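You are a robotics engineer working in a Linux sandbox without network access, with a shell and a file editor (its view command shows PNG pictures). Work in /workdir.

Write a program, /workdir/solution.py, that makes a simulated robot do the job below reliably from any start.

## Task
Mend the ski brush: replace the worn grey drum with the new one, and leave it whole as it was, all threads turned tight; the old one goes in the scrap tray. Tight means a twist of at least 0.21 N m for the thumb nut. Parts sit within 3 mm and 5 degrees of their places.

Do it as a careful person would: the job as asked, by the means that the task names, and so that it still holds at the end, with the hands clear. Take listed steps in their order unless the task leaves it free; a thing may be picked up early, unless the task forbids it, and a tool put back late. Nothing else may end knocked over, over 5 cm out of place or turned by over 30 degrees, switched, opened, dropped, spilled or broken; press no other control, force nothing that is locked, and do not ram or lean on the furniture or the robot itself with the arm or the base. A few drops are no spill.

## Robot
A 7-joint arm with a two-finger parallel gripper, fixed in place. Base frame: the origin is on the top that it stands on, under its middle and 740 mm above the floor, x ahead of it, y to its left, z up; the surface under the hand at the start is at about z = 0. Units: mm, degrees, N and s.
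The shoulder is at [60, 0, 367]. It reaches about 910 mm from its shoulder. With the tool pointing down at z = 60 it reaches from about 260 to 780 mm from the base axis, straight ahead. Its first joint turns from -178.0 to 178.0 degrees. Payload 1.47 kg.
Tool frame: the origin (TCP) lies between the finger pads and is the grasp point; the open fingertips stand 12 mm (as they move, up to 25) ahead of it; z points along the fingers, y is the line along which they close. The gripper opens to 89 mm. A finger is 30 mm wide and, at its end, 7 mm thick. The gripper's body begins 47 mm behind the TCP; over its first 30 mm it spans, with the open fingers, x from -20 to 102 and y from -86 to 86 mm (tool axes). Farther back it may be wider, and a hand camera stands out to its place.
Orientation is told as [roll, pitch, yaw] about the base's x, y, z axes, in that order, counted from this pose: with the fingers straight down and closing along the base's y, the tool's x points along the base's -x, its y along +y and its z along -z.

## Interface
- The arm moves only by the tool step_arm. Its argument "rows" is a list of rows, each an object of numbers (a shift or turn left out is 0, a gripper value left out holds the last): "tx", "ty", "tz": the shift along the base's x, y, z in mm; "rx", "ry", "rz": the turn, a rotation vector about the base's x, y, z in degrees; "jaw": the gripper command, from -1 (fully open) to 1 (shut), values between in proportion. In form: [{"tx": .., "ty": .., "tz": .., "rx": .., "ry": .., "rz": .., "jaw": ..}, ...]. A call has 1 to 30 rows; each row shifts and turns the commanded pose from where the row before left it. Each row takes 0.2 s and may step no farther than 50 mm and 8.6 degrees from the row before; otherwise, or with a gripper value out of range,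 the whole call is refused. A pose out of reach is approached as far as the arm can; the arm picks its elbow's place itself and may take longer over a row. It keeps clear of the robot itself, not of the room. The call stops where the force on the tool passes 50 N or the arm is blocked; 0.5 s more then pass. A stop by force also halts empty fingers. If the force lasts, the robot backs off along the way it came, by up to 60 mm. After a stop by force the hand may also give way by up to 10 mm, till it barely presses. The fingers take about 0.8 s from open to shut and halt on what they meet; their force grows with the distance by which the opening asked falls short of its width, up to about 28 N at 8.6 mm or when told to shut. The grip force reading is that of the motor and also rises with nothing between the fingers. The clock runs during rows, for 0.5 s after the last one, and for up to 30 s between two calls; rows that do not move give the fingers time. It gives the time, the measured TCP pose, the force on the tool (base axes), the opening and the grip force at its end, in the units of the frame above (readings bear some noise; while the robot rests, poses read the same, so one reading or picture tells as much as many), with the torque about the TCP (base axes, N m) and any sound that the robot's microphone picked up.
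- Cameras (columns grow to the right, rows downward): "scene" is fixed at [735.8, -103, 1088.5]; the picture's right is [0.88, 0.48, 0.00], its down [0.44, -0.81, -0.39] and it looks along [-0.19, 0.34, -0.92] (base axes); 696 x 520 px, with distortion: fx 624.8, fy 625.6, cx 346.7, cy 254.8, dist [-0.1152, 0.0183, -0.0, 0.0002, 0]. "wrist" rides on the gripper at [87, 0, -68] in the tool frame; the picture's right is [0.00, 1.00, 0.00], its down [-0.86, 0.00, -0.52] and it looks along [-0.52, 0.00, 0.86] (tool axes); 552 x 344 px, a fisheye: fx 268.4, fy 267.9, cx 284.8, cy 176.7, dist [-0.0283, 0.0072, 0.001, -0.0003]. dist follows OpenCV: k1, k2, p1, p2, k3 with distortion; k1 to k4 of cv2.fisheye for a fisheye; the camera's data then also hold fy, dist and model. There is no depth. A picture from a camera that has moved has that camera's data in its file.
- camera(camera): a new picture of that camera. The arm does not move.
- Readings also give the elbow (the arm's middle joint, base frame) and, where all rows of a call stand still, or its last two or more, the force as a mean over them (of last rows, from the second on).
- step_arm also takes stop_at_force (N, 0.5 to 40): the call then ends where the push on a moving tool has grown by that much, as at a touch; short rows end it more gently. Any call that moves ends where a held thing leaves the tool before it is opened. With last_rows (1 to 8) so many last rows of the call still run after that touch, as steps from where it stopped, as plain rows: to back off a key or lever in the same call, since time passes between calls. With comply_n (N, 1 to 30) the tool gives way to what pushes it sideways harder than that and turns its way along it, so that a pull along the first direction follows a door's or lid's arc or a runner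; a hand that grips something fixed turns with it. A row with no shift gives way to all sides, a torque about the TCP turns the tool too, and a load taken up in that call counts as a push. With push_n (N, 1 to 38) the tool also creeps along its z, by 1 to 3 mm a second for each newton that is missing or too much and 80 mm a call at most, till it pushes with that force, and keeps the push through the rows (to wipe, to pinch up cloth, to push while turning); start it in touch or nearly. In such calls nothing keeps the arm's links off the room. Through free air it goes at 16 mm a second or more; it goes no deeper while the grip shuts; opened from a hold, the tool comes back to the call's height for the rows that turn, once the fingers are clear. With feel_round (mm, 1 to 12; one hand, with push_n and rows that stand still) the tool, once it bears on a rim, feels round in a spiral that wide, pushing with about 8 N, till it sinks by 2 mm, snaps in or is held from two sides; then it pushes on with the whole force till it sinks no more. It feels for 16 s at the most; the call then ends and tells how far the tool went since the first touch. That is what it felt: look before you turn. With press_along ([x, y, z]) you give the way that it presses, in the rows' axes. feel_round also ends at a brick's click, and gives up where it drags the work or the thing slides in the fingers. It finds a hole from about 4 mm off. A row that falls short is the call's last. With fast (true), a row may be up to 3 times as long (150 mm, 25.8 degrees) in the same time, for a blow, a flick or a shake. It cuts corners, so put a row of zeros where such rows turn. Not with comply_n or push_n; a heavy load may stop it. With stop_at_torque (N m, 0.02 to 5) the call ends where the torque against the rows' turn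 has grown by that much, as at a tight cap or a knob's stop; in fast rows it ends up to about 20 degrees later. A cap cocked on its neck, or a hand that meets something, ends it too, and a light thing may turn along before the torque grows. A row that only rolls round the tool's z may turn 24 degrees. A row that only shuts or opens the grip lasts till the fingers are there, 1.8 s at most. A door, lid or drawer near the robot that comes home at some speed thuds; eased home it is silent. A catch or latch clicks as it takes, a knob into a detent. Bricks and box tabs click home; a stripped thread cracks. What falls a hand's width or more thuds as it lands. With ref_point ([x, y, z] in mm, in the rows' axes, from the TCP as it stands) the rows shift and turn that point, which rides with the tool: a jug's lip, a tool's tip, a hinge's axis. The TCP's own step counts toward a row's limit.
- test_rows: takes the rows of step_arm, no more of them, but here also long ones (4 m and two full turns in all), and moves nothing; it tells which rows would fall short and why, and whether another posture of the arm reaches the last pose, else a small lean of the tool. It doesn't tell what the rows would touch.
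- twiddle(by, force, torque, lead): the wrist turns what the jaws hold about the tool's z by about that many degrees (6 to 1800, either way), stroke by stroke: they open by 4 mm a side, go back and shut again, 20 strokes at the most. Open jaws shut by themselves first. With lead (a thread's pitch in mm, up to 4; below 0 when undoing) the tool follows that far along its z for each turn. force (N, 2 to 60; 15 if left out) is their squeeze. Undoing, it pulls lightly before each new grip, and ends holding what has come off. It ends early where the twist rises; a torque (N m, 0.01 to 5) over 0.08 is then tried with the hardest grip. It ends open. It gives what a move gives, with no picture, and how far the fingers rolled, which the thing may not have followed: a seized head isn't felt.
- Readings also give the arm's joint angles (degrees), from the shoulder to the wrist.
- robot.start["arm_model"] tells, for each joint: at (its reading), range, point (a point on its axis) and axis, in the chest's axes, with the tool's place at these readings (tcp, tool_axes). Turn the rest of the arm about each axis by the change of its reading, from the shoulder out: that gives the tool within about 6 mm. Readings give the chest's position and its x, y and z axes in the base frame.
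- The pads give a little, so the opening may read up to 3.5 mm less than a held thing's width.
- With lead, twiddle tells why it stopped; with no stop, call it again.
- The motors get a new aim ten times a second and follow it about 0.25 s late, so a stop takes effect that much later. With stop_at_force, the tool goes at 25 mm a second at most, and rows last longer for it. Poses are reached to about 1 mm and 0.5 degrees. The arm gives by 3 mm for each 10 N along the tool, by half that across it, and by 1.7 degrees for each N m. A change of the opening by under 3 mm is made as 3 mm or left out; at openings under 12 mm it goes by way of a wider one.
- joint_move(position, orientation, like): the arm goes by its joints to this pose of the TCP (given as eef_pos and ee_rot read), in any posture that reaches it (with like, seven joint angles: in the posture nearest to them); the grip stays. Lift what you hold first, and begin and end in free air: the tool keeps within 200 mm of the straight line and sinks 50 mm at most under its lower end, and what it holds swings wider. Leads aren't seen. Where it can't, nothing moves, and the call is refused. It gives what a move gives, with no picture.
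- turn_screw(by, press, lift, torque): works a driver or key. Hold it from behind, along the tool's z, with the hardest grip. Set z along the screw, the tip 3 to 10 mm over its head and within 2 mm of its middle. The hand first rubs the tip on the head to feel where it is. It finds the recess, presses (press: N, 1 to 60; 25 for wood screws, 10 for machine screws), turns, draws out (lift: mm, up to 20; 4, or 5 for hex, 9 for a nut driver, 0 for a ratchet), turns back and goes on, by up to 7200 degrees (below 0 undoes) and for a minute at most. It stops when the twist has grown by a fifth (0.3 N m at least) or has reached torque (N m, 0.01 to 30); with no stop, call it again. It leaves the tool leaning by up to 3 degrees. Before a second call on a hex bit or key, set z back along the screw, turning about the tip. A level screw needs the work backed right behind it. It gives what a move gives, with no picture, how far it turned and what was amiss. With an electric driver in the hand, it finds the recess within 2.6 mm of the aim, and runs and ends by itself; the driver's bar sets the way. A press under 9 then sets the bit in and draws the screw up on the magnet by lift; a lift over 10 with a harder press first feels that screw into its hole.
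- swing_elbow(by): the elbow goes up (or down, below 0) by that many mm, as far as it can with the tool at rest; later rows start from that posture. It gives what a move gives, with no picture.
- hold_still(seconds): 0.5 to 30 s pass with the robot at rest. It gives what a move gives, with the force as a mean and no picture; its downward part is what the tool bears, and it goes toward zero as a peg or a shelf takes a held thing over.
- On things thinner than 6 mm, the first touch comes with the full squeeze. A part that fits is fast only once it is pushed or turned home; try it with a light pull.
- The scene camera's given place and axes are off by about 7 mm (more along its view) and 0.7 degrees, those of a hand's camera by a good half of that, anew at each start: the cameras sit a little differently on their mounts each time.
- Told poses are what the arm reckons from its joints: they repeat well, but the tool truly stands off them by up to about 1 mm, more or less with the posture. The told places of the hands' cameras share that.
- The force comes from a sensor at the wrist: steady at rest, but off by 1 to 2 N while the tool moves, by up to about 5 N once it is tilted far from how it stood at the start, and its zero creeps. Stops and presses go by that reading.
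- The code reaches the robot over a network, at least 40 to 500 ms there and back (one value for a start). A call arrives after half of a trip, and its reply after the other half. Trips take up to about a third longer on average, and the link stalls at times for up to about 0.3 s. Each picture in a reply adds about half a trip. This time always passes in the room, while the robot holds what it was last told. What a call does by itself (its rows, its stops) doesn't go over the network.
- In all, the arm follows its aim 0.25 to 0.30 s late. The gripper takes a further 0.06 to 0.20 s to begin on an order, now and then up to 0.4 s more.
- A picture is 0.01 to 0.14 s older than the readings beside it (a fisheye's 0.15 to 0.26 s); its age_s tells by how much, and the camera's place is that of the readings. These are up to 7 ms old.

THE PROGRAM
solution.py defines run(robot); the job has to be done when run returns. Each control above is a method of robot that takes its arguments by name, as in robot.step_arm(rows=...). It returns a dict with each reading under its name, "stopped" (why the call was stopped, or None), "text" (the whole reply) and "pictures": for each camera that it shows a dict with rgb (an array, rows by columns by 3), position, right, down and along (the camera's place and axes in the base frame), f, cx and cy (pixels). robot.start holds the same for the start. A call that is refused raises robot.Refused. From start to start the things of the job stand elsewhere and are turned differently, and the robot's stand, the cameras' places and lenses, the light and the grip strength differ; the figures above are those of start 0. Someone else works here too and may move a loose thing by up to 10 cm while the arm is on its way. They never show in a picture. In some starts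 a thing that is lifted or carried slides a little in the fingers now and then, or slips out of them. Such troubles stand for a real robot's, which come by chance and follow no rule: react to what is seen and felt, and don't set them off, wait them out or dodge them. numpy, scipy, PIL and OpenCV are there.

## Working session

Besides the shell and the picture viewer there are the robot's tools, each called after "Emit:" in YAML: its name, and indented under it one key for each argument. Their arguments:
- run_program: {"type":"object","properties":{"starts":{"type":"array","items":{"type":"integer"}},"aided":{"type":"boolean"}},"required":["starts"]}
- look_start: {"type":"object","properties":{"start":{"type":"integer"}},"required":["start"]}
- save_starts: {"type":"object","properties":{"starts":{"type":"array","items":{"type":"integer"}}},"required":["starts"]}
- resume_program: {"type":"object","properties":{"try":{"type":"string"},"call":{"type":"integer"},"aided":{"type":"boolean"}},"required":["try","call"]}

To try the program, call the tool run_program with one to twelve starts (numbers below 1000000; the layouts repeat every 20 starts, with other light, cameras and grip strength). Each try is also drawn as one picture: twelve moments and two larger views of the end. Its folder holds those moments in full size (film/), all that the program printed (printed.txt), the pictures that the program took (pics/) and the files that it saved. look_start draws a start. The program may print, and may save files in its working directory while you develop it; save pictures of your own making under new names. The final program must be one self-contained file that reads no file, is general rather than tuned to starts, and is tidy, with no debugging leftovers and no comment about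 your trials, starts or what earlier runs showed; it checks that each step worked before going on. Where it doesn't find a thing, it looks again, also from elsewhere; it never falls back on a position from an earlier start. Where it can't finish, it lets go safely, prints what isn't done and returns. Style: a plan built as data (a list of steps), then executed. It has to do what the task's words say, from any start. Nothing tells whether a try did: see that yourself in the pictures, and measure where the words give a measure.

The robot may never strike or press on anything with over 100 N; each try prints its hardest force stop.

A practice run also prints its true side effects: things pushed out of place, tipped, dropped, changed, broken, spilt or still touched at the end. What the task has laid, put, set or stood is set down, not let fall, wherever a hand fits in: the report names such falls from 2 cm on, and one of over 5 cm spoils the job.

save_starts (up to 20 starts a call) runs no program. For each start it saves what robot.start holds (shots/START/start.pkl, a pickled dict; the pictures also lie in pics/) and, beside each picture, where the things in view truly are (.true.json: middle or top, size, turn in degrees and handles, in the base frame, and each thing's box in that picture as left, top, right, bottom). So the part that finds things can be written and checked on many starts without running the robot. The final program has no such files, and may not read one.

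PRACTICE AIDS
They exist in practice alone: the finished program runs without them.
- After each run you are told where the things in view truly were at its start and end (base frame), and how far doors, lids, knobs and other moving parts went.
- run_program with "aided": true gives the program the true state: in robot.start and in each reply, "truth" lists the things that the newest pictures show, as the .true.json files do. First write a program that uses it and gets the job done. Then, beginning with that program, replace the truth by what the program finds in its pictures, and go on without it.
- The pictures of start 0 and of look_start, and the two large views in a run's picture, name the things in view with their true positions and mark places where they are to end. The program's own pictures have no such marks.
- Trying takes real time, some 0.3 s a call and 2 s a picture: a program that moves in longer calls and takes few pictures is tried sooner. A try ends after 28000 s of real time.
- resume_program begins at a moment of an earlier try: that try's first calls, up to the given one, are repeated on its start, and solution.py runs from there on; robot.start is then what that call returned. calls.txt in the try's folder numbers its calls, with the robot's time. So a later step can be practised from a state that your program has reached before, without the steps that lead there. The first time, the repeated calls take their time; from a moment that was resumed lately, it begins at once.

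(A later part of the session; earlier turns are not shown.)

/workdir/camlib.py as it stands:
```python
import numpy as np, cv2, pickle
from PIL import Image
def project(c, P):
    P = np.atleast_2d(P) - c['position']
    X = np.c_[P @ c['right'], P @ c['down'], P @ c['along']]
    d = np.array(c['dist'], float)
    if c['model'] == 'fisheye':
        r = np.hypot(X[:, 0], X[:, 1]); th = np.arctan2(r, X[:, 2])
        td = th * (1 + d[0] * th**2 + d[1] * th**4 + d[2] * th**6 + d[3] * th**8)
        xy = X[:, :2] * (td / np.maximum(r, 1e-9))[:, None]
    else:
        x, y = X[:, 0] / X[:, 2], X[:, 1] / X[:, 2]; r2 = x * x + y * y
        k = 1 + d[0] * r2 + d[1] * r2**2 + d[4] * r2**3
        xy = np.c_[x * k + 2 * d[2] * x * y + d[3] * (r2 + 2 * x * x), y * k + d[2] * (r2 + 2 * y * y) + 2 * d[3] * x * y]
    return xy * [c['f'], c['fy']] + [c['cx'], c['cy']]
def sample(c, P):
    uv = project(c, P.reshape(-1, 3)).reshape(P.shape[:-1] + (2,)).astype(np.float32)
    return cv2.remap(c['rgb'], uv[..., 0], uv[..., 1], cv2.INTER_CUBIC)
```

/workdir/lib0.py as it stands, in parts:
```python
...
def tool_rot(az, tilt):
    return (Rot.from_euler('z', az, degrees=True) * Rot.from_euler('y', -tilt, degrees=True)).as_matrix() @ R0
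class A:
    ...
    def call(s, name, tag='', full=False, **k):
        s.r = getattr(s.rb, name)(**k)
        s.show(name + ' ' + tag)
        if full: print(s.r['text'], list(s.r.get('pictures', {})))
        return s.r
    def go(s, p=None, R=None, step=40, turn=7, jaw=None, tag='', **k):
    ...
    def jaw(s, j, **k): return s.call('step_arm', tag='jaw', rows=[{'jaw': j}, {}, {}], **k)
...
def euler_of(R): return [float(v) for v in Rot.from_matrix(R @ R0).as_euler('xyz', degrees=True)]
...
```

View /workdir/v/z.png

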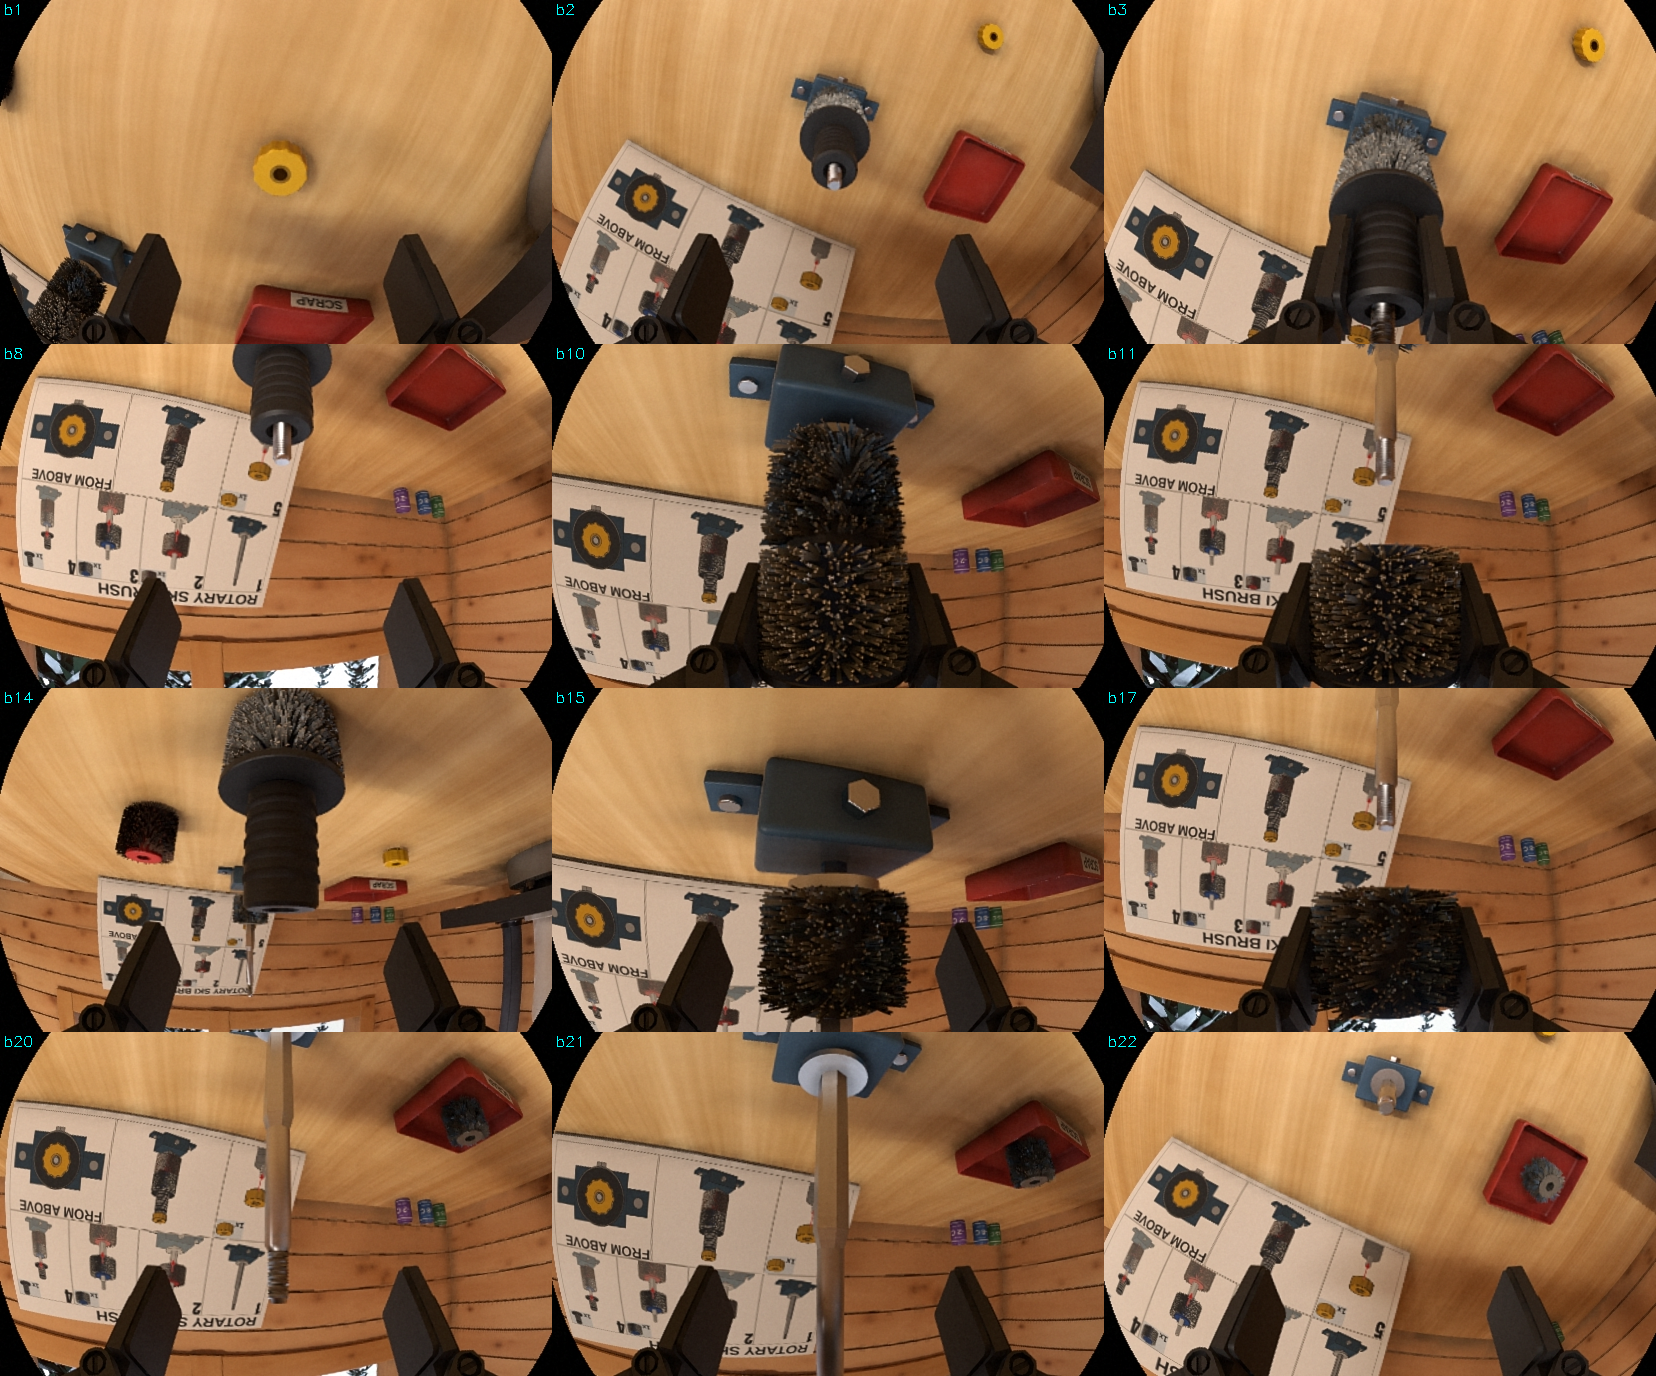

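```bash
cd /workdir && cat > t2.py <<'EOF'
from camlib import *
from lib0 import *
out=[]
B=np.array([480,270,0.])
for n,z0,z1 in [('005_start2/b20',100,205),('005_start2/b21',30,135),('005_start2/b8',100,205),('005_start2/b15',-5,100)]:
    r=pickle.load(open(f'runs/{n}.pkl','rb')); c=r['pictures']['wrist']
    s=8; hw=20 if n[-2:] in('20','21') else 30
    u=np.arange(-hw,hw,1/s); v=np.arange(z1,z0,-1/s)
    U,V=np.meshgrid(u,v)
    d=B-c['position']; d[2]=0; d/=np.linalg.norm(d); e=np.cross(d,[0,0,1])
    im=sample(c,B+U[...,None]*e+V[...,None]*np.array([0,0,1.])).copy()
    for g in range(-hw,hw,5):
        cv2.line(im,(int((g+hw)*s),0),(int((g+hw)*s),10),(0,255,0),1)
    cv2.line(im,(hw*s,0),(hw*s,im.shape[0]),(255,0,0),1)
    for g in range(z0,z1,5):
        cv2.line(im,(0,int((z1-g)*s)),(50,int((z1-g)*s)),(0,255,0),1); cv2.putText(im,str(g),(0,int((z1-g)*s)),0,0.4,(0,0,255))
    out.append(im)
Image.fromarray(np.hstack(out)).save('v/z.png')
EOF
python3 t2.py
```

```text
(no output)
```

View /workdir/v/z.png

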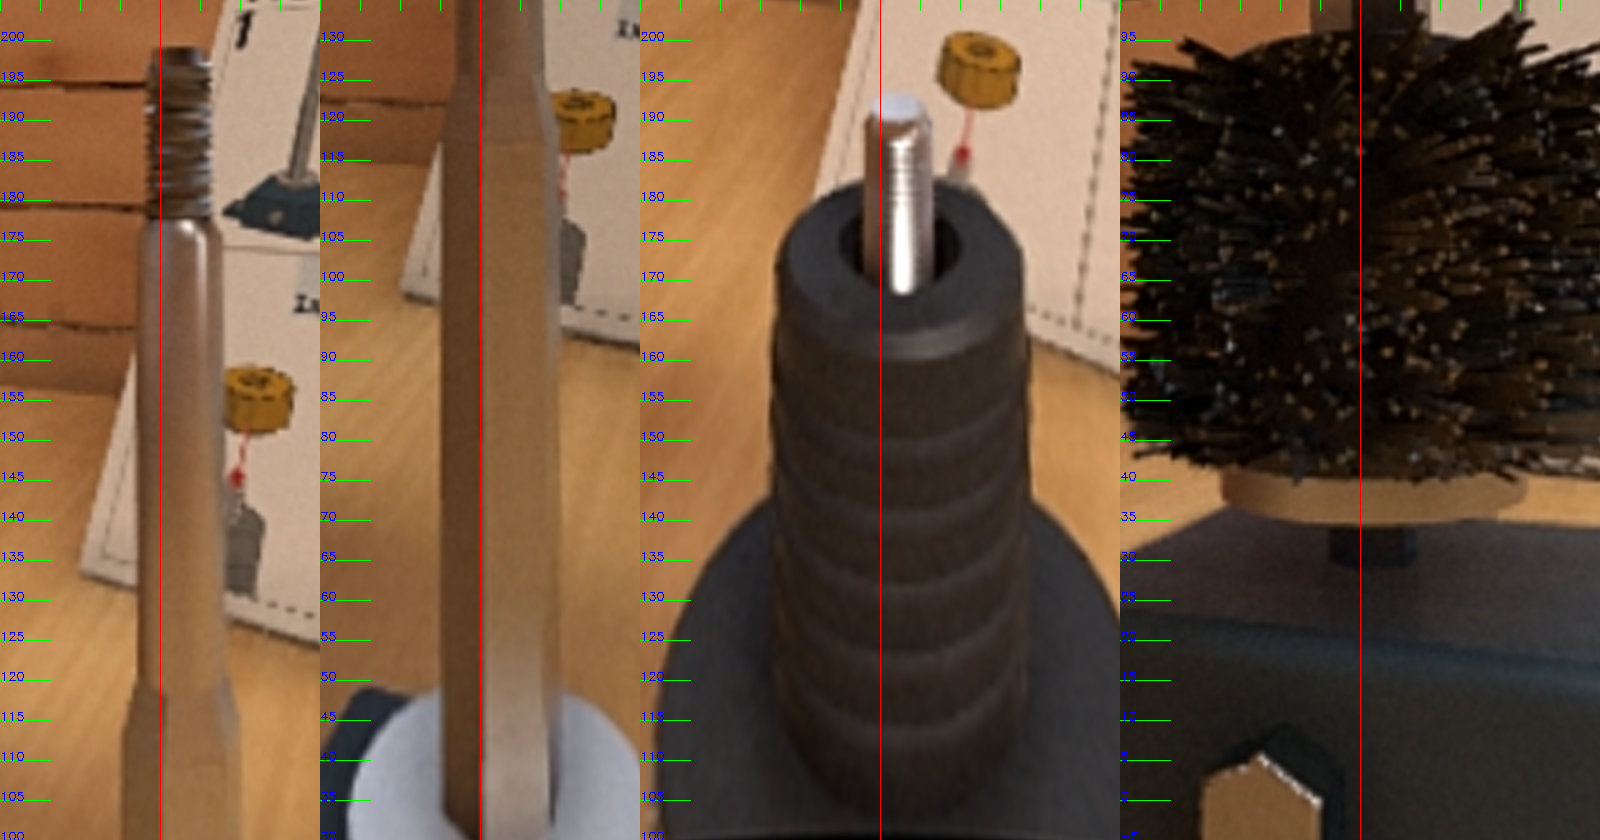

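```bash
cd /workdir && cat lib0.py > solution.py; cat >> solution.py <<'EOF'
def run(robot):
    a = A(robot); a.show = lambda tag='': None
    allt = {t['name']: t for t in robot.start['truth']}
    B = np.array(allt['thumb nut']['centre']) * [1, 1, 0]
    Z = np.array([0, 0, 1.])
    def sn(name, cam='wrist'):
        r = a.rb.camera(camera=cam); r['state'] = {k: v for k, v in a.r.items() if k != 'pictures'}
        pickle.dump(r, open(name + '.pkl', 'wb'))
        for t in r['truth']: allt[t['name']] = t
        return r
    D0 = np.array(allt['new drum']['centre'])
    rad = np.degrees(np.arctan2(B[1], B[0] - 60)); az = rad + 80
    u = lambda d: np.array([np.cos(np.radians(d)), np.sin(np.radians(d)), 0])
    a.call('joint_move', position=list(B + 400 * Z), orientation=euler_of(tool_rot(az, 0)), like=[rad, 0, 0, 115, 0, 70, 100])
    sn('c0')
    for i, (daz, tilt, h, back) in enumerate([(0, 0, 250, 0), (0, 43, 225, 0), (100, 0, 250, 0), (100, 0, 300, -90), (200, 0, 250, 0), (200, 0, 380, 0)]):
        R = tool_rot(az + daz, tilt); p = B + h * Z - back * u(az + daz)
        a.go(p, R); e = [np.round(a.p - p, 1).tolist()]
        if i < 2:
            for k in range(3):
                a.go(p, R); e.append(np.round(a.p - p, 1).tolist() + [round(Rot.from_matrix(R @ a.R.T).magnitude() * 57.3, 1)])
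            print('resid', e)
        sn('c%d' % (i + 1))
    sn('s1', 'scene')
    D = np.array(allt['new drum']['centre']); print('drum', D0, D)
    for k in range(4):
        D = np.array(allt['new drum']['centre']) * [1, 1, 0]
        azd = np.degrees(np.arctan2(*(D - B)[1::-1])) + 180
        radd = np.degrees(np.arctan2(D[1], D[0] - 60))
        R = tool_rot(azd, 0)
        if k == 0: a.call('joint_move', position=list(D + 330 * Z), orientation=euler_of(R), like=[radd, 0, 0, 115, 0, 70, (radd + 180 - azd + 180) % 360 - 180])
        a.go(D + 130 * Z, R, jaw=-1); sn('d%d' % k)
        D1 = np.array(allt['new drum']['centre']) * [1, 1, 0]
        if np.linalg.norm(D1 - D) > 3: print('moved', D, D1); a.go(D + 300 * Z); continue
        if allt['new drum']['tilt'] > 5: print('tipped', allt['new drum']); break
        a.go(D + 32 * Z, R); a.jaw(1); sn('g%d' % k)
        log = []
        for q in (D + 60 * Z, D + 250 * Z, D + 250 * Z - 60 * u(azd), D + 250 * Z, D + 45 * Z):
            a.go(q, R, step=25); t = a.r['time_s']
            r = sn('h%d_%d' % (k, len(log)))
            c = allt['new drum']; log.append((np.round(a.R.T @ (np.array(c['centre']) - a.p)).tolist(), c['tilt']))
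            if a.r['stopped']: print('STOP', t, a.r['stopped'], a.p - D, c); break
        print(k, 'op', a.r['opening'], a.r['finger_force'], log)
        if a.r['opening'] > 20: a.go(D + 20 * Z, R, step=4, stop_at_force=5)
        a.jaw(-1); a.go(D + 130 * Z, R); sn('e%d' % k)
EOF
```

```text
(no output)
```

Emit:
run_program:
  starts: [0,1,2,3,5,7,8,10,13,17,18,19]
  aided: true

```text
start 0: the program ran to its end; ended at 142 s after 98 calls; force stops 0; side effects: none; picture: runs/006_start0/film.png
truly, at the start (base frame, mm): new drum middle [637.0, 231.0, 21.0], turned 143.0 degrees; white nylon drum middle [430.0, 270.0, 103.0], turned 0.0 degrees; brush grip middle [430.0, 270.0, 150.0], turned 0.0 degrees; thumb nut middle [430.0, 270.0, 185.0], turned 0.0 degrees; worn grey drum middle [430.0, 270.0, 61.0], turned 0.0 degrees; roto scrap top [200.0, 310.0, 4.0], turned 0.0 degrees
truly, at the end (base frame, mm): new drum middle [638.0, 232.0, 21.0], turned 144.0 degrees; white nylon drum middle [430.0, 270.0, 103.0], turned 0.0 degrees; brush grip middle [430.0, 270.0, 150.0], turned 0.0 degrees; thumb nut middle [430.0, 270.0, 185.0], turned 0.0 degrees; worn grey drum middle [430.0, 270.0, 61.0], turned 0.0 degrees; leaflet middle [730.0, 492.0, 133.0], turned 7.0 degrees
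resid [[1.1, 0.2, 0.2], [-0.4, -0.5, 0.3, 0.1], [-1.0, 0.3, -1.1, 0.4], [1.0, 0.2, 0.6, 0.5]]
resid [[0.1, 0.4, 0.0], [0.2, -0.8, -0.2, 0.2], [-0.3, 0.2, -0.3, 0.2], [0.0, -0.1, -0.4, 0.5]]
drum [637. 231.  21.] [637. 231.  21.]
0 op 54.8 27.5 [([-1.0, -0.0, 11.0], 0), ([-0.0, -0.0, 11.0], 0), ([-1.0, 0.0, 11.0], 0), ([-1.0, 0.0, 11.0], 0), ([-2.0, -0.0, 11.0], 0)]
1 op 54.8 27.6 [([-0.0, 0.0, 10.0], 0), ([0.0, -1.0, 11.0], 0), ([1.0, -0.0, 11.0], 1), ([-0.0, 0.0, 11.0], 0), ([-1.0, 0.0, 11.0], 0)]
2 op 54.8 28.0 [([1.0, -0.0, 10.0], 0), ([1.0, 0.0, 11.0], 1), ([0.0, 0.0, 11.0], 0), ([1.0, -0.0, 11.0], 1), ([0.0, 0.0, 10.0], 0)]
3 op 54.8 27.8 [([-1.0, -0.0, 12.0], 0), ([-0.0, -0.0, 12.0], 0), ([-1.0, -1.0, 12.0], 1), ([-0.0, -0.0, 12.0], 0), ([-1.0, -0.0, 12.0], 0)]

start 1: the program ran to its end; ended at 144 s after 98 calls; force stops 0; side effects: none; picture: runs/006_start1/film.png
truly, at the start (base frame, mm): new drum middle [649.0, 279.0, 21.0], turned -140.0 degrees; white nylon drum middle [480.0, 270.0, 103.0], turned 0.0 degrees; brush grip middle [480.0, 270.0, 150.0], turned 0.0 degrees; thumb nut middle [480.0, 270.0, 185.0], turned 0.0 degrees; worn grey drum middle [480.0, 270.0, 61.0], turned 0.0 degrees; roto scrap top [250.0, 310.0, 4.0], turned 0.0 degrees
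truly, at the end (base frame, mm): new drum middle [650.0, 285.0, 21.0], turned -136.0 degrees; white nylon drum middle [480.0, 270.0, 103.0], turned 0.0 degrees; brush grip middle [480.0, 270.0, 150.0], turned 0.0 degrees; worn grey drum middle [480.0, 270.0, 61.0], turned 0.0 degrees; roto scrap top [250.0, 310.0, 4.0], turned 0.0 degrees; leaflet middle [600.0, 522.0, 133.0], turned -13.0 degrees; scrap tray middle [250.0, 310.0, 13.0], turned 0.0 degrees
resid [[0.5, -0.4, 0.5], [-0.8, -0.7, 0.0, 0.2], [-0.2, 0.5, 0.0, 0.2], [0.4, -1.0, -0.2, 0.3]]
resid [[0.1, 0.5, -0.3], [-0.1, -0.4, -0.2, 0.2], [0.0, -0.2, -0.1, 0.2], [0.0, 0.9, 1.1, 0.3]]
drum [649. 279.  21.] [649. 279.  21.]
0 op 54.5 26.9 [([-1.0, -2.0, 11.0], 1), ([-0.0, -1.0, 11.0], 0), ([-1.0, -2.0, 10.0], 1), ([-1.0, -2.0, 12.0], 0), ([-1.0, -1.0, 11.0], 0)]
1 op 54.5 27.5 [([0.0, -1.0, 11.0], 1), ([-0.0, -1.0, 11.0], 0), ([0.0, -2.0, 11.0], 0), ([-0.0, -2.0, 11.0], 0), ([-1.0, -1.0, 12.0], 1)]
2 op 54.5 27.7 [([1.0, -2.0, 12.0], 0), ([0.0, -2.0, 11.0], 0), ([1.0, -2.0, 11.0], 0), ([1.0, -2.0, 12.0], 0), ([1.0, -2.0, 12.0], 0)]
3 op 54.5 27.4 [([0.0, -1.0, 12.0], 0), ([-0.0, -1.0, 12.0], 0), ([0.0, -1.0, 12.0], 0), ([-0.0, -2.0, 12.0], 0), ([-0.0, -2.0, 13.0], 0)]

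start 2: the program ran to its end; ended at 101 s after 98 calls; force stops 0; side effects: none; picture: runs/006_start2/film.png
truly, at the start (base frame, mm): new drum middle [606.0, 101.0, 21.0], turned -95.0 degrees; white nylon drum middle [480.0, 270.0, 103.0], turned 0.0 degrees; brush grip middle [480.0, 270.0, 150.0], turned 0.0 degrees; thumb nut middle [480.0, 270.0, 185.0], turned 0.0 degrees; worn grey drum middle [480.0, 270.0, 61.0], turned 0.0 degrees; roto scrap top [250.0, 310.0, 4.0], turned 0.0 degrees
truly, at the end (base frame, mm): new drum middle [612.0, 99.0, 21.0], turned -99.0 degrees; white nylon drum middle [480.0, 270.0, 103.0], turned 0.0 degrees; brush grip middle [480.0, 270.0, 150.0], turned 0.0 degrees; worn grey drum middle [480.0, 270.0, 61.0], turned 0.0 degrees; roto scrap top [250.0, 310.0, 4.0], turned 0.0 degrees; scrap tray middle [250.0, 310.0, 13.0], turned 0.0 degrees; leaflet middle [599.0, 544.0, 133.0], turned -12.0 degrees
resid [[-0.2, -0.3, -0.3], [0.5, 0.2, 0.4, 0.0], [-0.3, -0.6, 0.4, 0.0], [0.5, -0.1, -0.6, 0.0]]
resid [[-1.2, 0.9, -0.2], [0.8, -1.1, -0.1, 0.4], [-0.2, 0.9, 0.0, 0.5], [-0.5, -0.1, 0.1, 0.3]]
drum [606. 101.  21.] [606. 101.  21.]
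0 op 53.7 27.5 [([1.0, 1.0, 11.0], 0), ([1.0, -0.0, 11.0], 0), ([1.0, 0.0, 11.0], 0), ([1.0, 0.0, 11.0], 0), ([1.0, 1.0, 11.0], 0)]
1 op 53.7 28.1 [([1.0, 0.0, 12.0], 1), ([-0.0, -0.0, 12.0], 0), ([1.0, -0.0, 12.0], 0), ([0.0, -0.0, 12.0], 0), ([-0.0, 1.0, 12.0], 1)]
2 op 53.0 27.5 [([0.0, 1.0, 38.0], 1), ([1.0, -0.0, 37.0], 0), ([1.0, 0.0, 37.0], 1), ([1.0, -0.0, 37.0], 1), ([-0.0, 1.0, 36.0], 0)]
3 op 53.7 27.8 [([1.0, 1.0, 11.0], 0), ([1.0, 0.0, 11.0], 0), ([0.0, 0.0, 11.0], 1), ([1.0, 0.0, 11.0], 1), ([1.0, 1.0, 11.0], 0)]

start 3: the program ran to its end; ended at 104 s after 97 calls; force stops 0; side effects: none; picture: runs/006_start3/film.png
truly, at the start (base frame, mm): new drum middle [611.0, 233.0, 21.0], turned 139.0 degrees; white nylon drum middle [480.0, 120.0, 103.0], turned 0.0 degrees; brush grip middle [480.0, 120.0, 150.0], turned 0.0 degrees; thumb nut middle [480.0, 120.0, 185.0], turned 0.0 degrees; worn grey drum middle [480.0, 120.0, 61.0], turned 0.0 degrees; roto scrap top [250.0, 160.0, 4.0], turned 0.0 degrees
truly, at the end (base frame, mm): new drum middle [573.0, 181.0, 21.0], turned 139.0 degrees; white nylon drum middle [480.0, 120.0, 103.0], turned 0.0 degrees; brush grip middle [480.0, 120.0, 150.0], turned 0.0 degrees; thumb nut middle [480.0, 120.0, 185.0], turned 0.0 degrees; worn grey drum middle [480.0, 120.0, 61.0], turned 0.0 degrees; roto scrap top [250.0, 160.0, 4.0], turned 0.0 degrees; leaflet middle [573.0, 403.0, 133.0], turned 0.0 degrees; scrap tray middle [250.0, 160.0, 13.0], turned 0.0 degrees
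resid [[-0.2, 0.1, 0.5], [-0.2, 0.0, 0.3, 0.3], [0.5, -0.4, -0.8, 0.4], [0.0, 1.0, -0.1, 0.3]]
resid [[0.0, -0.1, 0.8], [-0.4, -0.4, -0.6, 0.5], [0.1, 0.1, -0.4, 0.2], [0.1, 0.6, 0.3, 0.6]]
drum [611. 233.  21.] [611. 233.  21.]
0 op 0.0 21.5 [([-62.0, 16.0, 40.0], 0), ([-62.0, 15.0, 229.0], 0), ([-121.0, 15.0, 229.0], 0), ([-63.0, 15.0, 229.0], 0), ([-62.0, 15.0, 24.0], 0)]
1 op 53.6 28.0 [([1.0, -1.0, 10.0], 0), ([1.0, 0.0, 10.0], 0), ([0.0, 0.0, 11.0], 0), ([-0.0, -0.0, 11.0], 0), ([0.0, -1.0, 11.0], 0)]
2 op 53.6 28.0 [([-0.0, -1.0, 11.0], 0), ([-0.0, -0.0, 11.0], 0), ([-1.0, -1.0, 11.0], 0), ([0.0, -1.0, 11.0], 0), ([-1.0, -0.0, 11.0], 0)]
3 op 53.3 27.3 [([-1.0, -0.0, 11.0], 1), ([-0.0, -0.0, 10.0], 0), ([-1.0, -0.0, 11.0], 0), ([-0.0, 0.0, 11.0], 0), ([-1.0, -0.0, 10.0], 0)]

start 5: the program ran to its end; ended at 97 s after 76 calls; force stops 0; side effects: none; picture: runs/006_start5/film.png
truly, at the start (base frame, mm): new drum middle [511.0, -263.0, 21.0], turned 107.0 degrees; white nylon drum middle [460.0, -148.0, 103.0], turned -45.0 degrees; brush grip middle [460.0, -148.0, 150.0], turned -45.0 degrees; thumb nut middle [460.0, -148.0, 185.0], turned -45.0 degrees; worn grey drum middle [460.0, -148.0, 61.0], turned -45.0 degrees; roto scrap top [325.0, 43.0, 4.0], turned -45.0 degrees; scrap tray middle [325.0, 43.0, 13.0], turned -45.0 degrees
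truly, at the end (base frame, mm): new drum middle [433.0, -299.0, 21.0], turned 159.0 degrees; white nylon drum middle [460.0, -148.0, 103.0], turned -45.0 degrees; brush grip middle [460.0, -148.0, 150.0], turned -45.0 degrees; thumb nut middle [460.0, -148.0, 185.0], turned -45.0 degrees; worn grey drum middle [460.0, -148.0, 61.0], turned -45.0 degrees; roto scrap top [325.0, 43.0, 4.0], turned -45.0 degrees; scrap tray middle [325.0, 43.0, 13.0], turned -45.0 degrees; leaflet middle [741.0, -23.0, 133.0], turned -38.0 degrees
resid [[-0.4, 0.2, 0.6], [-0.8, 0.0, 0.4, 0.1], [0.1, 0.7, -0.6, 0.1], [0.3, -0.8, -0.7, 0.1]]
resid [[0.1, 0.3, 0.2], [0.1, 0.5, 0.3, 0.1], [0.4, -0.6, 0.2, 0.1], [-0.1, 0.6, 0.0, 0.1]]
drum [ 511. -263.   21.] [ 511. -263.   21.]
0 op 54.3 28.3 [([1.0, -1.0, 11.0], 1), ([-0.0, -1.0, 10.0], 0), ([0.0, 0.0, 11.0], 1), ([0.0, -1.0, 11.0], 0), ([-0.0, -1.0, 11.0], 0)]
1 op 54.3 27.9 [([1.0, -0.0, 12.0], 0), ([0.0, -1.0, 11.0], 0), ([0.0, -1.0, 11.0], 0), ([0.0, -0.0, 12.0], 0), ([0.0, -0.0, 12.0], 0)]
STOP 78.2 stopped in row 8: the held thing left the tool; the commanded pose is now the measured one [-8.000e-01 -1.000e-01  2.505e+02] {'name': 'new drum', 'centre': [473.0, -283.0, 21.0], 'size': [55.0, 55.0, 42.0], 'yaw': 165.0, 'tilt': 180, 'foot_top_z': [0.0, 42.0]}
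2 op 31.2 1.6 [([1.0, 0.0, 10.0], 0), ([1.0, 43.0, 230.0], 180)]
tipped {'name': 'new drum', 'centre': [433.0, -299.0, 21.0], 'size': [55.0, 55.0, 42.0], 'yaw': 159.0, 'tilt': 180, 'foot_top_z': [0.0, 42.0]}

start 7: the program ran to its end; ended at 99 s after 94 calls; force stops 0; side effects: none; picture: runs/006_start7/film.png
truly, at the start (base frame, mm): new drum middle [533.0, 136.0, 21.0], turned -95.0 degrees; white nylon drum middle [430.0, 120.0, 103.0], turned 0.0 degrees; brush grip middle [430.0, 120.0, 150.0], turned 0.0 degrees; thumb nut middle [430.0, 120.0, 185.0], turned 0.0 degrees; worn grey drum middle [430.0, 120.0, 61.0], turned 0.0 degrees; roto scrap top [200.0, 160.0, 4.0], turned 0.0 degrees; scrap tray middle [200.0, 160.0, 13.0], turned 0.0 degrees; purple grip wax tin middle [10.0, 490.0, 28.0], turned 54.0 degrees
truly, at the end (base frame, mm): new drum middle [526.0, 118.0, 21.0], turned -49.0 degrees; white nylon drum middle [430.0, 120.0, 103.0], turned 0.0 degrees; brush grip middle [430.0, 120.0, 150.0], turned 0.0 degrees; thumb nut middle [430.0, 120.0, 185.0], turned 0.0 degrees; worn grey drum middle [430.0, 120.0, 61.0], turned 0.0 degrees; roto scrap top [200.0, 160.0, 4.0], turned 0.0 degrees; leaflet middle [701.0, 377.0, 133.0], turned 11.0 degrees; scrap tray middle [200.0, 160.0, 13.0], turned 0.0 degrees
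resid [[0.3, 0.2, -0.2], [0.5, 0.2, 0.1, 0.2], [0.5, 0.1, -0.1, 0.6], [-0.4, 0.5, 0.1, 0.2]]
resid [[0.5, -1.2, 0.4], [-0.1, 0.1, -0.2, 0.3], [-0.3, 0.3, -0.3, 0.3], [-0.1, 0.1, -0.3, 0.3]]
drum [533. 136.  21.] [533. 136.  21.]
0 op 53.2 27.7 [([1.0, 0.0, 11.0], 0), ([1.0, -0.0, 12.0], 0), ([1.0, -0.0, 11.0], 0), ([1.0, 0.0, 11.0], 0), ([1.0, 1.0, 11.0], 0)]
STOP 60.0 stopped in row 3: the held thing left the tool; the commanded pose is now the measured one [ -0.5  -0.3 249.8] {'name': 'new drum', 'centre': [535.0, 131.0, 21.0], 'size': [55.0, 55.0, 42.0], 'yaw': -80.0, 'tilt': 0, 'foot_top_z': [0.0, 42.0]}
1 op 0.0 19.5 [([1.0, 0.0, 12.0], 0), ([0.0, 0.0, 12.0], 0), ([1.0, 0.0, 12.0], 0), ([2.0, 7.0, 229.0], 0)]
STOP 76.0 stopped in row 1: the held thing left the tool; the commanded pose is now the measured one [ 1.000e-01 -2.000e-01  2.447e+02] {'name': 'new drum', 'centre': [525.0, 119.0, 21.0], 'size': [55.0, 55.0, 42.0], 'yaw': -51.0, 'tilt': 0, 'foot_top_z': [0.0, 42.0]}
2 op 0.0 20.2 [([1.0, 0.0, 11.0], 0), ([-0.0, 0.0, 11.0], 1), ([-0.0, 0.0, 12.0], 0), ([1.0, 1.0, 226.0], 1), ([-11.0, 11.0, 224.0], 0)]
3 op 53.6 26.0 [([-0.0, 0.0, 10.0], 0), ([-0.0, 0.0, 11.0], 0), ([-0.0, 0.0, 11.0], 0), ([0.0, 0.0, 11.0], 0), ([0.0, 1.0, 11.0], 0)]

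start 8: the program ran to its end; ended at 150 s after 95 calls; force stops 0; side effects: none; picture: runs/006_start8/film.png
truly, at the start (base frame, mm): new drum middle [623.0, -299.0, 21.0], turned -169.0 degrees; white nylon drum middle [424.0, -113.0, 103.0], turned -45.0 degrees; brush grip middle [424.0, -113.0, 150.0], turned -45.0 degrees; thumb nut middle [424.0, -113.0, 185.0], turned -45.0 degrees; worn grey drum middle [424.0, -113.0, 61.0], turned -45.0 degrees; roto scrap top [290.0, 78.0, 4.0], turned -45.0 degrees; scrap tray middle [290.0, 78.0, 13.0], turned -45.0 degrees; leaflet middle [617.0, -28.0, 133.0], turned -37.0 degrees
truly, at the end (base frame, mm): new drum middle [670.0, -343.0, 21.0], turned 162.0 degrees; worn grey drum middle [424.0, -113.0, 61.0], turned -45.0 degrees; leaflet middle [617.0, -28.0, 133.0], turned -37.0 degrees
resid [[0.2, -0.4, 0.2], [0.1, -0.5, -0.4, 0.1], [-0.9, 0.3, -0.4, 0.6], [0.6, 0.2, 0.8, 0.1]]
resid [[-0.3, -0.1, -0.3], [-0.3, 0.1, -0.5, 0.3], [0.6, -0.6, 0.5, 0.5], [-0.1, 1.2, 0.1, 0.5]]
drum [ 623. -299.   21.] [ 623. -299.   21.]
STOP 48.9 stopped in row 3: the held thing left the tool; the commanded pose is now the measured one [ 44.1 -41.4 249.5] {'name': 'new drum', 'centre': [672.0, -341.0, 21.0], 'size': [55.0, 55.0, 42.0], 'yaw': 163.0, 'tilt': 0, 'foot_top_z': [0.0, 42.0]}
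0 op 23.7 2.3 [([1.0, 2.0, 13.0], 0), ([1.0, 1.0, 13.0], 0), ([3.0, -3.0, 229.0], 0)]
1 op 54.7 27.7 [([0.0, 1.0, 10.0], 0), ([-0.0, 1.0, 10.0], 0), ([-1.0, 1.0, 11.0], 0), ([-0.0, 1.0, 11.0], 0), ([-1.0, 1.0, 11.0], 0)]
2 op 54.7 27.6 [([-0.0, 1.0, 10.0], 0), ([1.0, 2.0, 9.0], 0), ([1.0, 1.0, 11.0], 0), ([0.0, 1.0, 10.0], 0), ([-0.0, 1.0, 9.0], 0)]
3 op 54.7 27.3 [([-1.0, 1.0, 12.0], 1), ([-1.0, 1.0, 12.0], 1), ([-1.0, 1.0, 11.0], 1), ([0.0, 1.0, 11.0], 1), ([-0.0, 2.0, 12.0], 1)]

start 10: the program ran to its end; ended at 105 s after 98 calls; force stops 0; side effects: none; picture: runs/006_start10/film.png
truly, at the start (base frame, mm): new drum middle [398.0, 326.0, 21.0], turned -126.0 degrees; white nylon drum middle [430.0, 220.0, 103.0], turned 0.0 degrees; brush grip middle [430.0, 220.0, 150.0], turned 0.0 degrees; thumb nut middle [430.0, 220.0, 185.0], turned 0.0 degrees; worn grey drum middle [430.0, 220.0, 61.0], turned 0.0 degrees; roto scrap top [200.0, 260.0, 4.0], turned 0.0 degrees
truly, at the end (base frame, mm): new drum middle [398.0, 328.0, 21.0], turned -124.0 degrees; white nylon drum middle [430.0, 220.0, 103.0], turned 0.0 degrees; brush grip middle [430.0, 220.0, 150.0], turned 0.0 degrees; thumb nut middle [430.0, 220.0, 185.0], turned 0.0 degrees; worn grey drum middle [430.0, 220.0, 61.0], turned 0.0 degrees; roto scrap top [200.0, 260.0, 4.0], turned 0.0 degrees; scrap tray middle [200.0, 260.0, 13.0], turned 0.0 degrees; leaflet middle [634.0, 511.0, 133.0], turned 8.0 degrees
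resid [[-0.3, 0.3, 0.6], [0.8, -0.5, 0.2, 0.2], [-0.6, 0.4, -0.2, 0.2], [-0.4, -0.4, -0.3, 0.3]]
resid [[0.9, 0.9, 0.4], [-0.3, -0.5, 0.0, 0.0], [-0.3, -0.4, 0.1, 0.1], [0.4, 0.9, 0.2, 0.1]]
drum [398. 326.  21.] [398. 326.  21.]
0 op 54.3 27.7 [([0.0, -1.0, 11.0], 0), ([0.0, 0.0, 11.0], 0), ([0.0, 0.0, 11.0], 1), ([0.0, 0.0, 11.0], 0), ([-1.0, -0.0, 11.0], 0)]
1 op 54.3 27.4 [([0.0, 0.0, 11.0], 0), ([0.0, 0.0, 11.0], 0), ([0.0, -1.0, 11.0], 0), ([1.0, 0.0, 11.0], 0), ([0.0, -1.0, 11.0], 0)]
2 op 54.3 27.4 [([0.0, -0.0, 11.0], 0), ([1.0, 1.0, 10.0], 0), ([1.0, -0.0, 11.0], 0), ([1.0, 0.0, 11.0], 0), ([0.0, -1.0, 11.0], 0)]
3 op 54.3 27.4 [([-0.0, -0.0, 11.0], 1), ([1.0, 0.0, 12.0], 0), ([1.0, 0.0, 11.0], 0), ([1.0, 0.0, 11.0], 1), ([0.0, -1.0, 11.0], 0)]

start 13: the program ran to its end; ended at 107 s after 98 calls; force stops 0; side effects: none; picture: runs/006_start13/film.png
truly, at the start (base frame, mm): new drum middle [576.0, 220.0, 21.0], turned -98.0 degrees; white nylon drum middle [430.0, 270.0, 103.0], turned 0.0 degrees; brush grip middle [430.0, 270.0, 150.0], turned 0.0 degrees; thumb nut middle [430.0, 270.0, 185.0], turned 0.0 degrees; worn grey drum middle [430.0, 270.0, 61.0], turned 0.0 degrees; roto scrap top [200.0, 310.0, 4.0], turned 0.0 degrees
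truly, at the end (base frame, mm): new drum middle [577.0, 222.0, 21.0], turned -96.0 degrees; white nylon drum middle [430.0, 270.0, 103.0], turned 0.0 degrees; brush grip middle [430.0, 270.0, 150.0], turned 0.0 degrees; thumb nut middle [430.0, 270.0, 185.0], turned 0.0 degrees; worn grey drum middle [430.0, 270.0, 61.0], turned 0.0 degrees; roto scrap top [200.0, 310.0, 4.0], turned 0.0 degrees; leaflet middle [572.0, 503.0, 133.0], turned -17.0 degrees; scrap tray middle [200.0, 310.0, 13.0], turned 0.0 degrees
resid [[0.2, 0.2, -0.3], [-0.1, 0.0, 0.0, 0.0], [0.0, 0.1, 0.0, 0.0], [-0.1, 0.1, 0.0, 0.0]]
resid [[0.2, -0.4, 0.0], [-0.1, -0.6, -0.3, 0.2], [-0.3, 1.1, -0.4, 0.2], [-0.1, -0.9, 0.8, 0.7]]
drum [576. 220.  21.] [576. 220.  21.]
0 op 54.0 27.9 [([0.0, -0.0, 11.0], 0), ([0.0, -1.0, 11.0], 0), ([-0.0, -1.0, 11.0], 0), ([0.0, -0.0, 11.0], 0), ([-0.0, 0.0, 11.0], 0)]
1 op 53.6 28.4 [([-1.0, -0.0, 10.0], 0), ([-0.0, -1.0, 10.0], 0), ([-1.0, 0.0, 10.0], 0), ([-1.0, -1.0, 11.0], 0), ([-1.0, -0.0, 10.0], 0)]
2 op 53.6 27.6 [([0.0, -1.0, 11.0], 0), ([1.0, -0.0, 11.0], 0), ([1.0, -1.0, 12.0], 0), ([0.0, -1.0, 12.0], 0), ([-1.0, -0.0, 11.0], 0)]
3 op 53.6 27.5 [([-0.0, -0.0, 11.0], 0), ([-0.0, -0.0, 10.0], 0), ([-1.0, -1.0, 11.0], 0), ([-0.0, -0.0, 10.0], 0), ([-0.0, -0.0, 11.0], 0)]

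start 17: the program ran to its end; ended at 112 s after 98 calls; force stops 0; side effects: none; picture: runs/006_start17/film.png
truly, at the start (base frame, mm): new drum middle [129.0, -271.0, 21.0], turned 0.0 degrees; white nylon drum middle [170.0, -380.0, 103.0], turned -90.0 degrees; brush grip middle [170.0, -380.0, 150.0], turned -90.0 degrees; thumb nut middle [170.0, -380.0, 185.0], turned -90.0 degrees; worn grey drum middle [170.0, -380.0, 61.0], turned -90.0 degrees; roto scrap top [210.0, -150.0, 4.0], turned -90.0 degrees
truly, at the end (base frame, mm): new drum middle [128.0, -271.0, 21.0], turned 3.0 degrees; white nylon drum middle [170.0, -380.0, 103.0], turned -90.0 degrees; brush grip middle [170.0, -380.0, 150.0], turned -90.0 degrees; thumb nut middle [170.0, -380.0, 185.0], turned -90.0 degrees; worn grey drum middle [170.0, -380.0, 61.0], turned -90.0 degrees; roto scrap top [210.0, -150.0, 4.0], turned -90.0 degrees; scrap tray middle [210.0, -150.0, 13.0], turned -90.0 degrees; leaflet middle [394.0, -623.0, 133.0], turned -92.0 degrees
resid [[0.0, -0.3, 0.3], [0.0, 0.0, 0.0, 0.3], [0.0, -0.1, 0.0, 0.3], [0.0, -0.1, 0.0, 0.3]]
resid [[-0.3, 0.1, -0.6], [-0.6, -0.1, 0.2, 0.4], [1.1, -0.1, 0.4, 0.3], [-0.5, 0.0, -0.8, 0.4]]
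drum [ 129. -271.   21.] [ 129. -271.   21.]
0 op 54.0 28.2 [([-0.0, 0.0, 11.0], 0), ([-0.0, 1.0, 10.0], 0), ([-0.0, 1.0, 11.0], 0), ([0.0, 1.0, 10.0], 0), ([0.0, 0.0, 11.0], 0)]
1 op 54.0 27.6 [([-0.0, 0.0, 11.0], 1), ([-1.0, 0.0, 10.0], 0), ([0.0, 1.0, 11.0], 0), ([0.0, 1.0, 11.0], 0), ([-0.0, -1.0, 11.0], 0)]
2 op 53.5 28.1 [([-0.0, -0.0, 12.0], 0), ([-0.0, 1.0, 12.0], 0), ([0.0, -0.0, 12.0], 0), ([0.0, 0.0, 11.0], 0), ([-0.0, -1.0, 11.0], 0)]
3 op 53.5 28.1 [([1.0, 0.0, 11.0], 0), ([0.0, 1.0, 12.0], 0), ([0.0, 1.0, 12.0], 0), ([-0.0, 0.0, 11.0], 0), ([-0.0, -1.0, 12.0], 0)]

start 18: the program ran to its end; ended at 114 s after 98 calls; force stops 0; side effects: none; picture: runs/006_start18/film.png
truly, at the start (base frame, mm): new drum middle [462.0, 22.0, 21.0], turned 158.0 degrees; white nylon drum middle [480.0, 170.0, 103.0], turned 0.0 degrees; brush grip middle [480.0, 170.0, 150.0], turned 0.0 degrees; thumb nut middle [480.0, 170.0, 185.0], turned 0.0 degrees; worn grey drum middle [480.0, 170.0, 61.0], turned 0.0 degrees; roto scrap top [250.0, 210.0, 4.0], turned 0.0 degrees
truly, at the end (base frame, mm): new drum middle [462.0, 21.0, 21.0], turned 158.0 degrees; white nylon drum middle [480.0, 170.0, 103.0], turned 0.0 degrees; brush grip middle [480.0, 170.0, 150.0], turned 0.0 degrees; thumb nut middle [480.0, 170.0, 185.0], turned 0.0 degrees; worn grey drum middle [480.0, 170.0, 61.0], turned 0.0 degrees; roto scrap top [250.0, 210.0, 4.0], turned 0.0 degrees; scrap tray middle [250.0, 210.0, 13.0], turned 0.0 degrees; leaflet middle [651.0, 401.0, 133.0], turned 1.0 degrees
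resid [[0.1, 0.5, 0.1], [-0.6, -0.3, 0.4, 0.4], [0.7, 0.3, 0.1, 0.3], [-0.6, -0.2, -0.8, 0.5]]
resid [[0.0, -0.1, 0.3], [0.6, 0.6, 0.3, 0.2], [0.4, -0.4, 0.2, 0.1], [-0.6, -0.2, -1.1, 0.1]]
drum [462.  22.  21.] [462.  22.  21.]
0 op 53.2 27.4 [([0.0, 0.0, 11.0], 1), ([0.0, 0.0, 11.0], 0), ([0.0, -0.0, 11.0], 0), ([1.0, -0.0, 11.0], 0), ([0.0, 1.0, 11.0], 0)]
1 op 53.2 27.7 [([1.0, 0.0, 11.0], 0), ([1.0, -1.0, 11.0], 0), ([0.0, 0.0, 11.0], 0), ([1.0, -0.0, 11.0], 1), ([0.0, 1.0, 11.0], 0)]
2 op 53.2 27.7 [([-1.0, -0.0, 10.0], 0), ([-0.0, 0.0, 10.0], 0), ([-1.0, 0.0, 10.0], 0), ([-0.0, -0.0, 10.0], 0), ([-1.0, -0.0, 10.0], 0)]
3 op 53.2 27.8 [([1.0, 0.0, 10.0], 0), ([1.0, -0.0, 11.0], 0), ([0.0, 1.0, 10.0], 0), ([0.0, 0.0, 11.0], 0), ([1.0, 0.0, 10.0], 0)]

start 19: the program ran to its end; ended at 102 s after 98 calls; force stops 0; side effects: none; picture: runs/006_start19/film.png
truly, at the start (base frame, mm): new drum middle [88.0, 408.0, 21.0], turned -37.0 degrees; white nylon drum middle [184.0, 424.0, 103.0], turned 45.0 degrees; brush grip middle [184.0, 424.0, 150.0], turned 45.0 degrees; thumb nut middle [184.0, 424.0, 185.0], turned 45.0 degrees; worn grey drum middle [184.0, 424.0, 61.0], turned 45.0 degrees; roto scrap top [-7.0, 290.0, 4.0], turned 45.0 degrees; leaflet middle [94.0, 717.0, 133.0], turned 42.0 degrees
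truly, at the end (base frame, mm): new drum middle [86.0, 411.0, 21.0], turned -37.0 degrees; white nylon drum middle [184.0, 424.0, 103.0], turned 45.0 degrees; brush grip middle [184.0, 424.0, 150.0], turned 45.0 degrees; thumb nut middle [184.0, 424.0, 185.0], turned 45.0 degrees; worn grey drum middle [184.0, 424.0, 61.0], turned 45.0 degrees; roto scrap top [-7.0, 290.0, 4.0], turned 45.0 degrees; scrap tray middle [-7.0, 290.0, 13.0], turned 45.0 degrees; leaflet middle [94.0, 717.0, 133.0], turned 42.0 degrees
resid [[0.1, -0.4, 0.7], [-0.6, 0.5, -0.4, 0.1], [0.3, -0.4, -0.4, 0.4], [0.6, 0.5, 0.7, 0.1]]
resid [[0.2, -0.6, -0.8], [-1.2, 0.5, 0.2, 0.5], [0.3, -0.8, 0.3, 0.3], [0.1, 0.3, 0.3, 0.4]]
drum [ 88. 408.  21.] [ 88. 408.  21.]
0 op 53.6 27.5 [([1.0, 0.0, 12.0], 0), ([1.0, 0.0, 11.0], 1), ([1.0, -0.0, 12.0], 0), ([1.0, -0.0, 11.0], 0), ([1.0, 0.0, 12.0], 1)]
1 op 53.1 27.8 [([0.0, 0.0, 11.0], 0), ([0.0, 1.0, 12.0], 0), ([0.0, 0.0, 11.0], 0), ([0.0, 1.0, 12.0], 0), ([0.0, 0.0, 11.0], 0)]
2 op 53.1 27.0 [([0.0, 1.0, 11.0], 0), ([-0.0, 0.0, 11.0], 1), ([-0.0, 0.0, 11.0], 1), ([1.0, 0.0, 11.0], 0), ([1.0, -0.0, 11.0], 0)]
3 op 53.1 27.7 [([0.0, -0.0, 11.0], 0), ([0.0, 0.0, 11.0], 0), ([-0.0, 0.0, 11.0], 0), ([0.0, 0.0, 11.0], 0), ([-0.0, -0.0, 11.0], 1)]
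```

```bash
cd /workdir && python3 - <<'EOF'
from camlib import *
rows=[]
S=[0,1,2,3,5,7,8,10,13,17,18,19]
def crop(f,name,dz,hw,size=138):
    r=pickle.load(open(f,'rb')); c=r['pictures']['wrist']
    t=[t for t in r['truth'] if t['name']==name][0]
    u,v=project(c,np.array(t['centre'])+[0,0,dz])[0]
    return cv2.resize(cv2.getRectSubPix(c['rgb'],(2*hw,2*hw),(float(u),float(v))),(size,size),interpolation=cv2.INTER_CUBIC)
for n,nm,dz,hw in [('c0','thumb nut',0,35),('c1','thumb nut',5,42),('c2','thumb nut',5,48),('c4','thumb nut',5,42),('d0','new drum',15,48),('d3','new drum',15,48)]:
    rows.append(np.hstack([crop(f'runs/006_start{s}/{n}.pkl',nm,dz,hw) for s in S]))
Image.fromarray(np.vstack(rows)).save('v/z.png')
EOF
```

```text
(no output)
```

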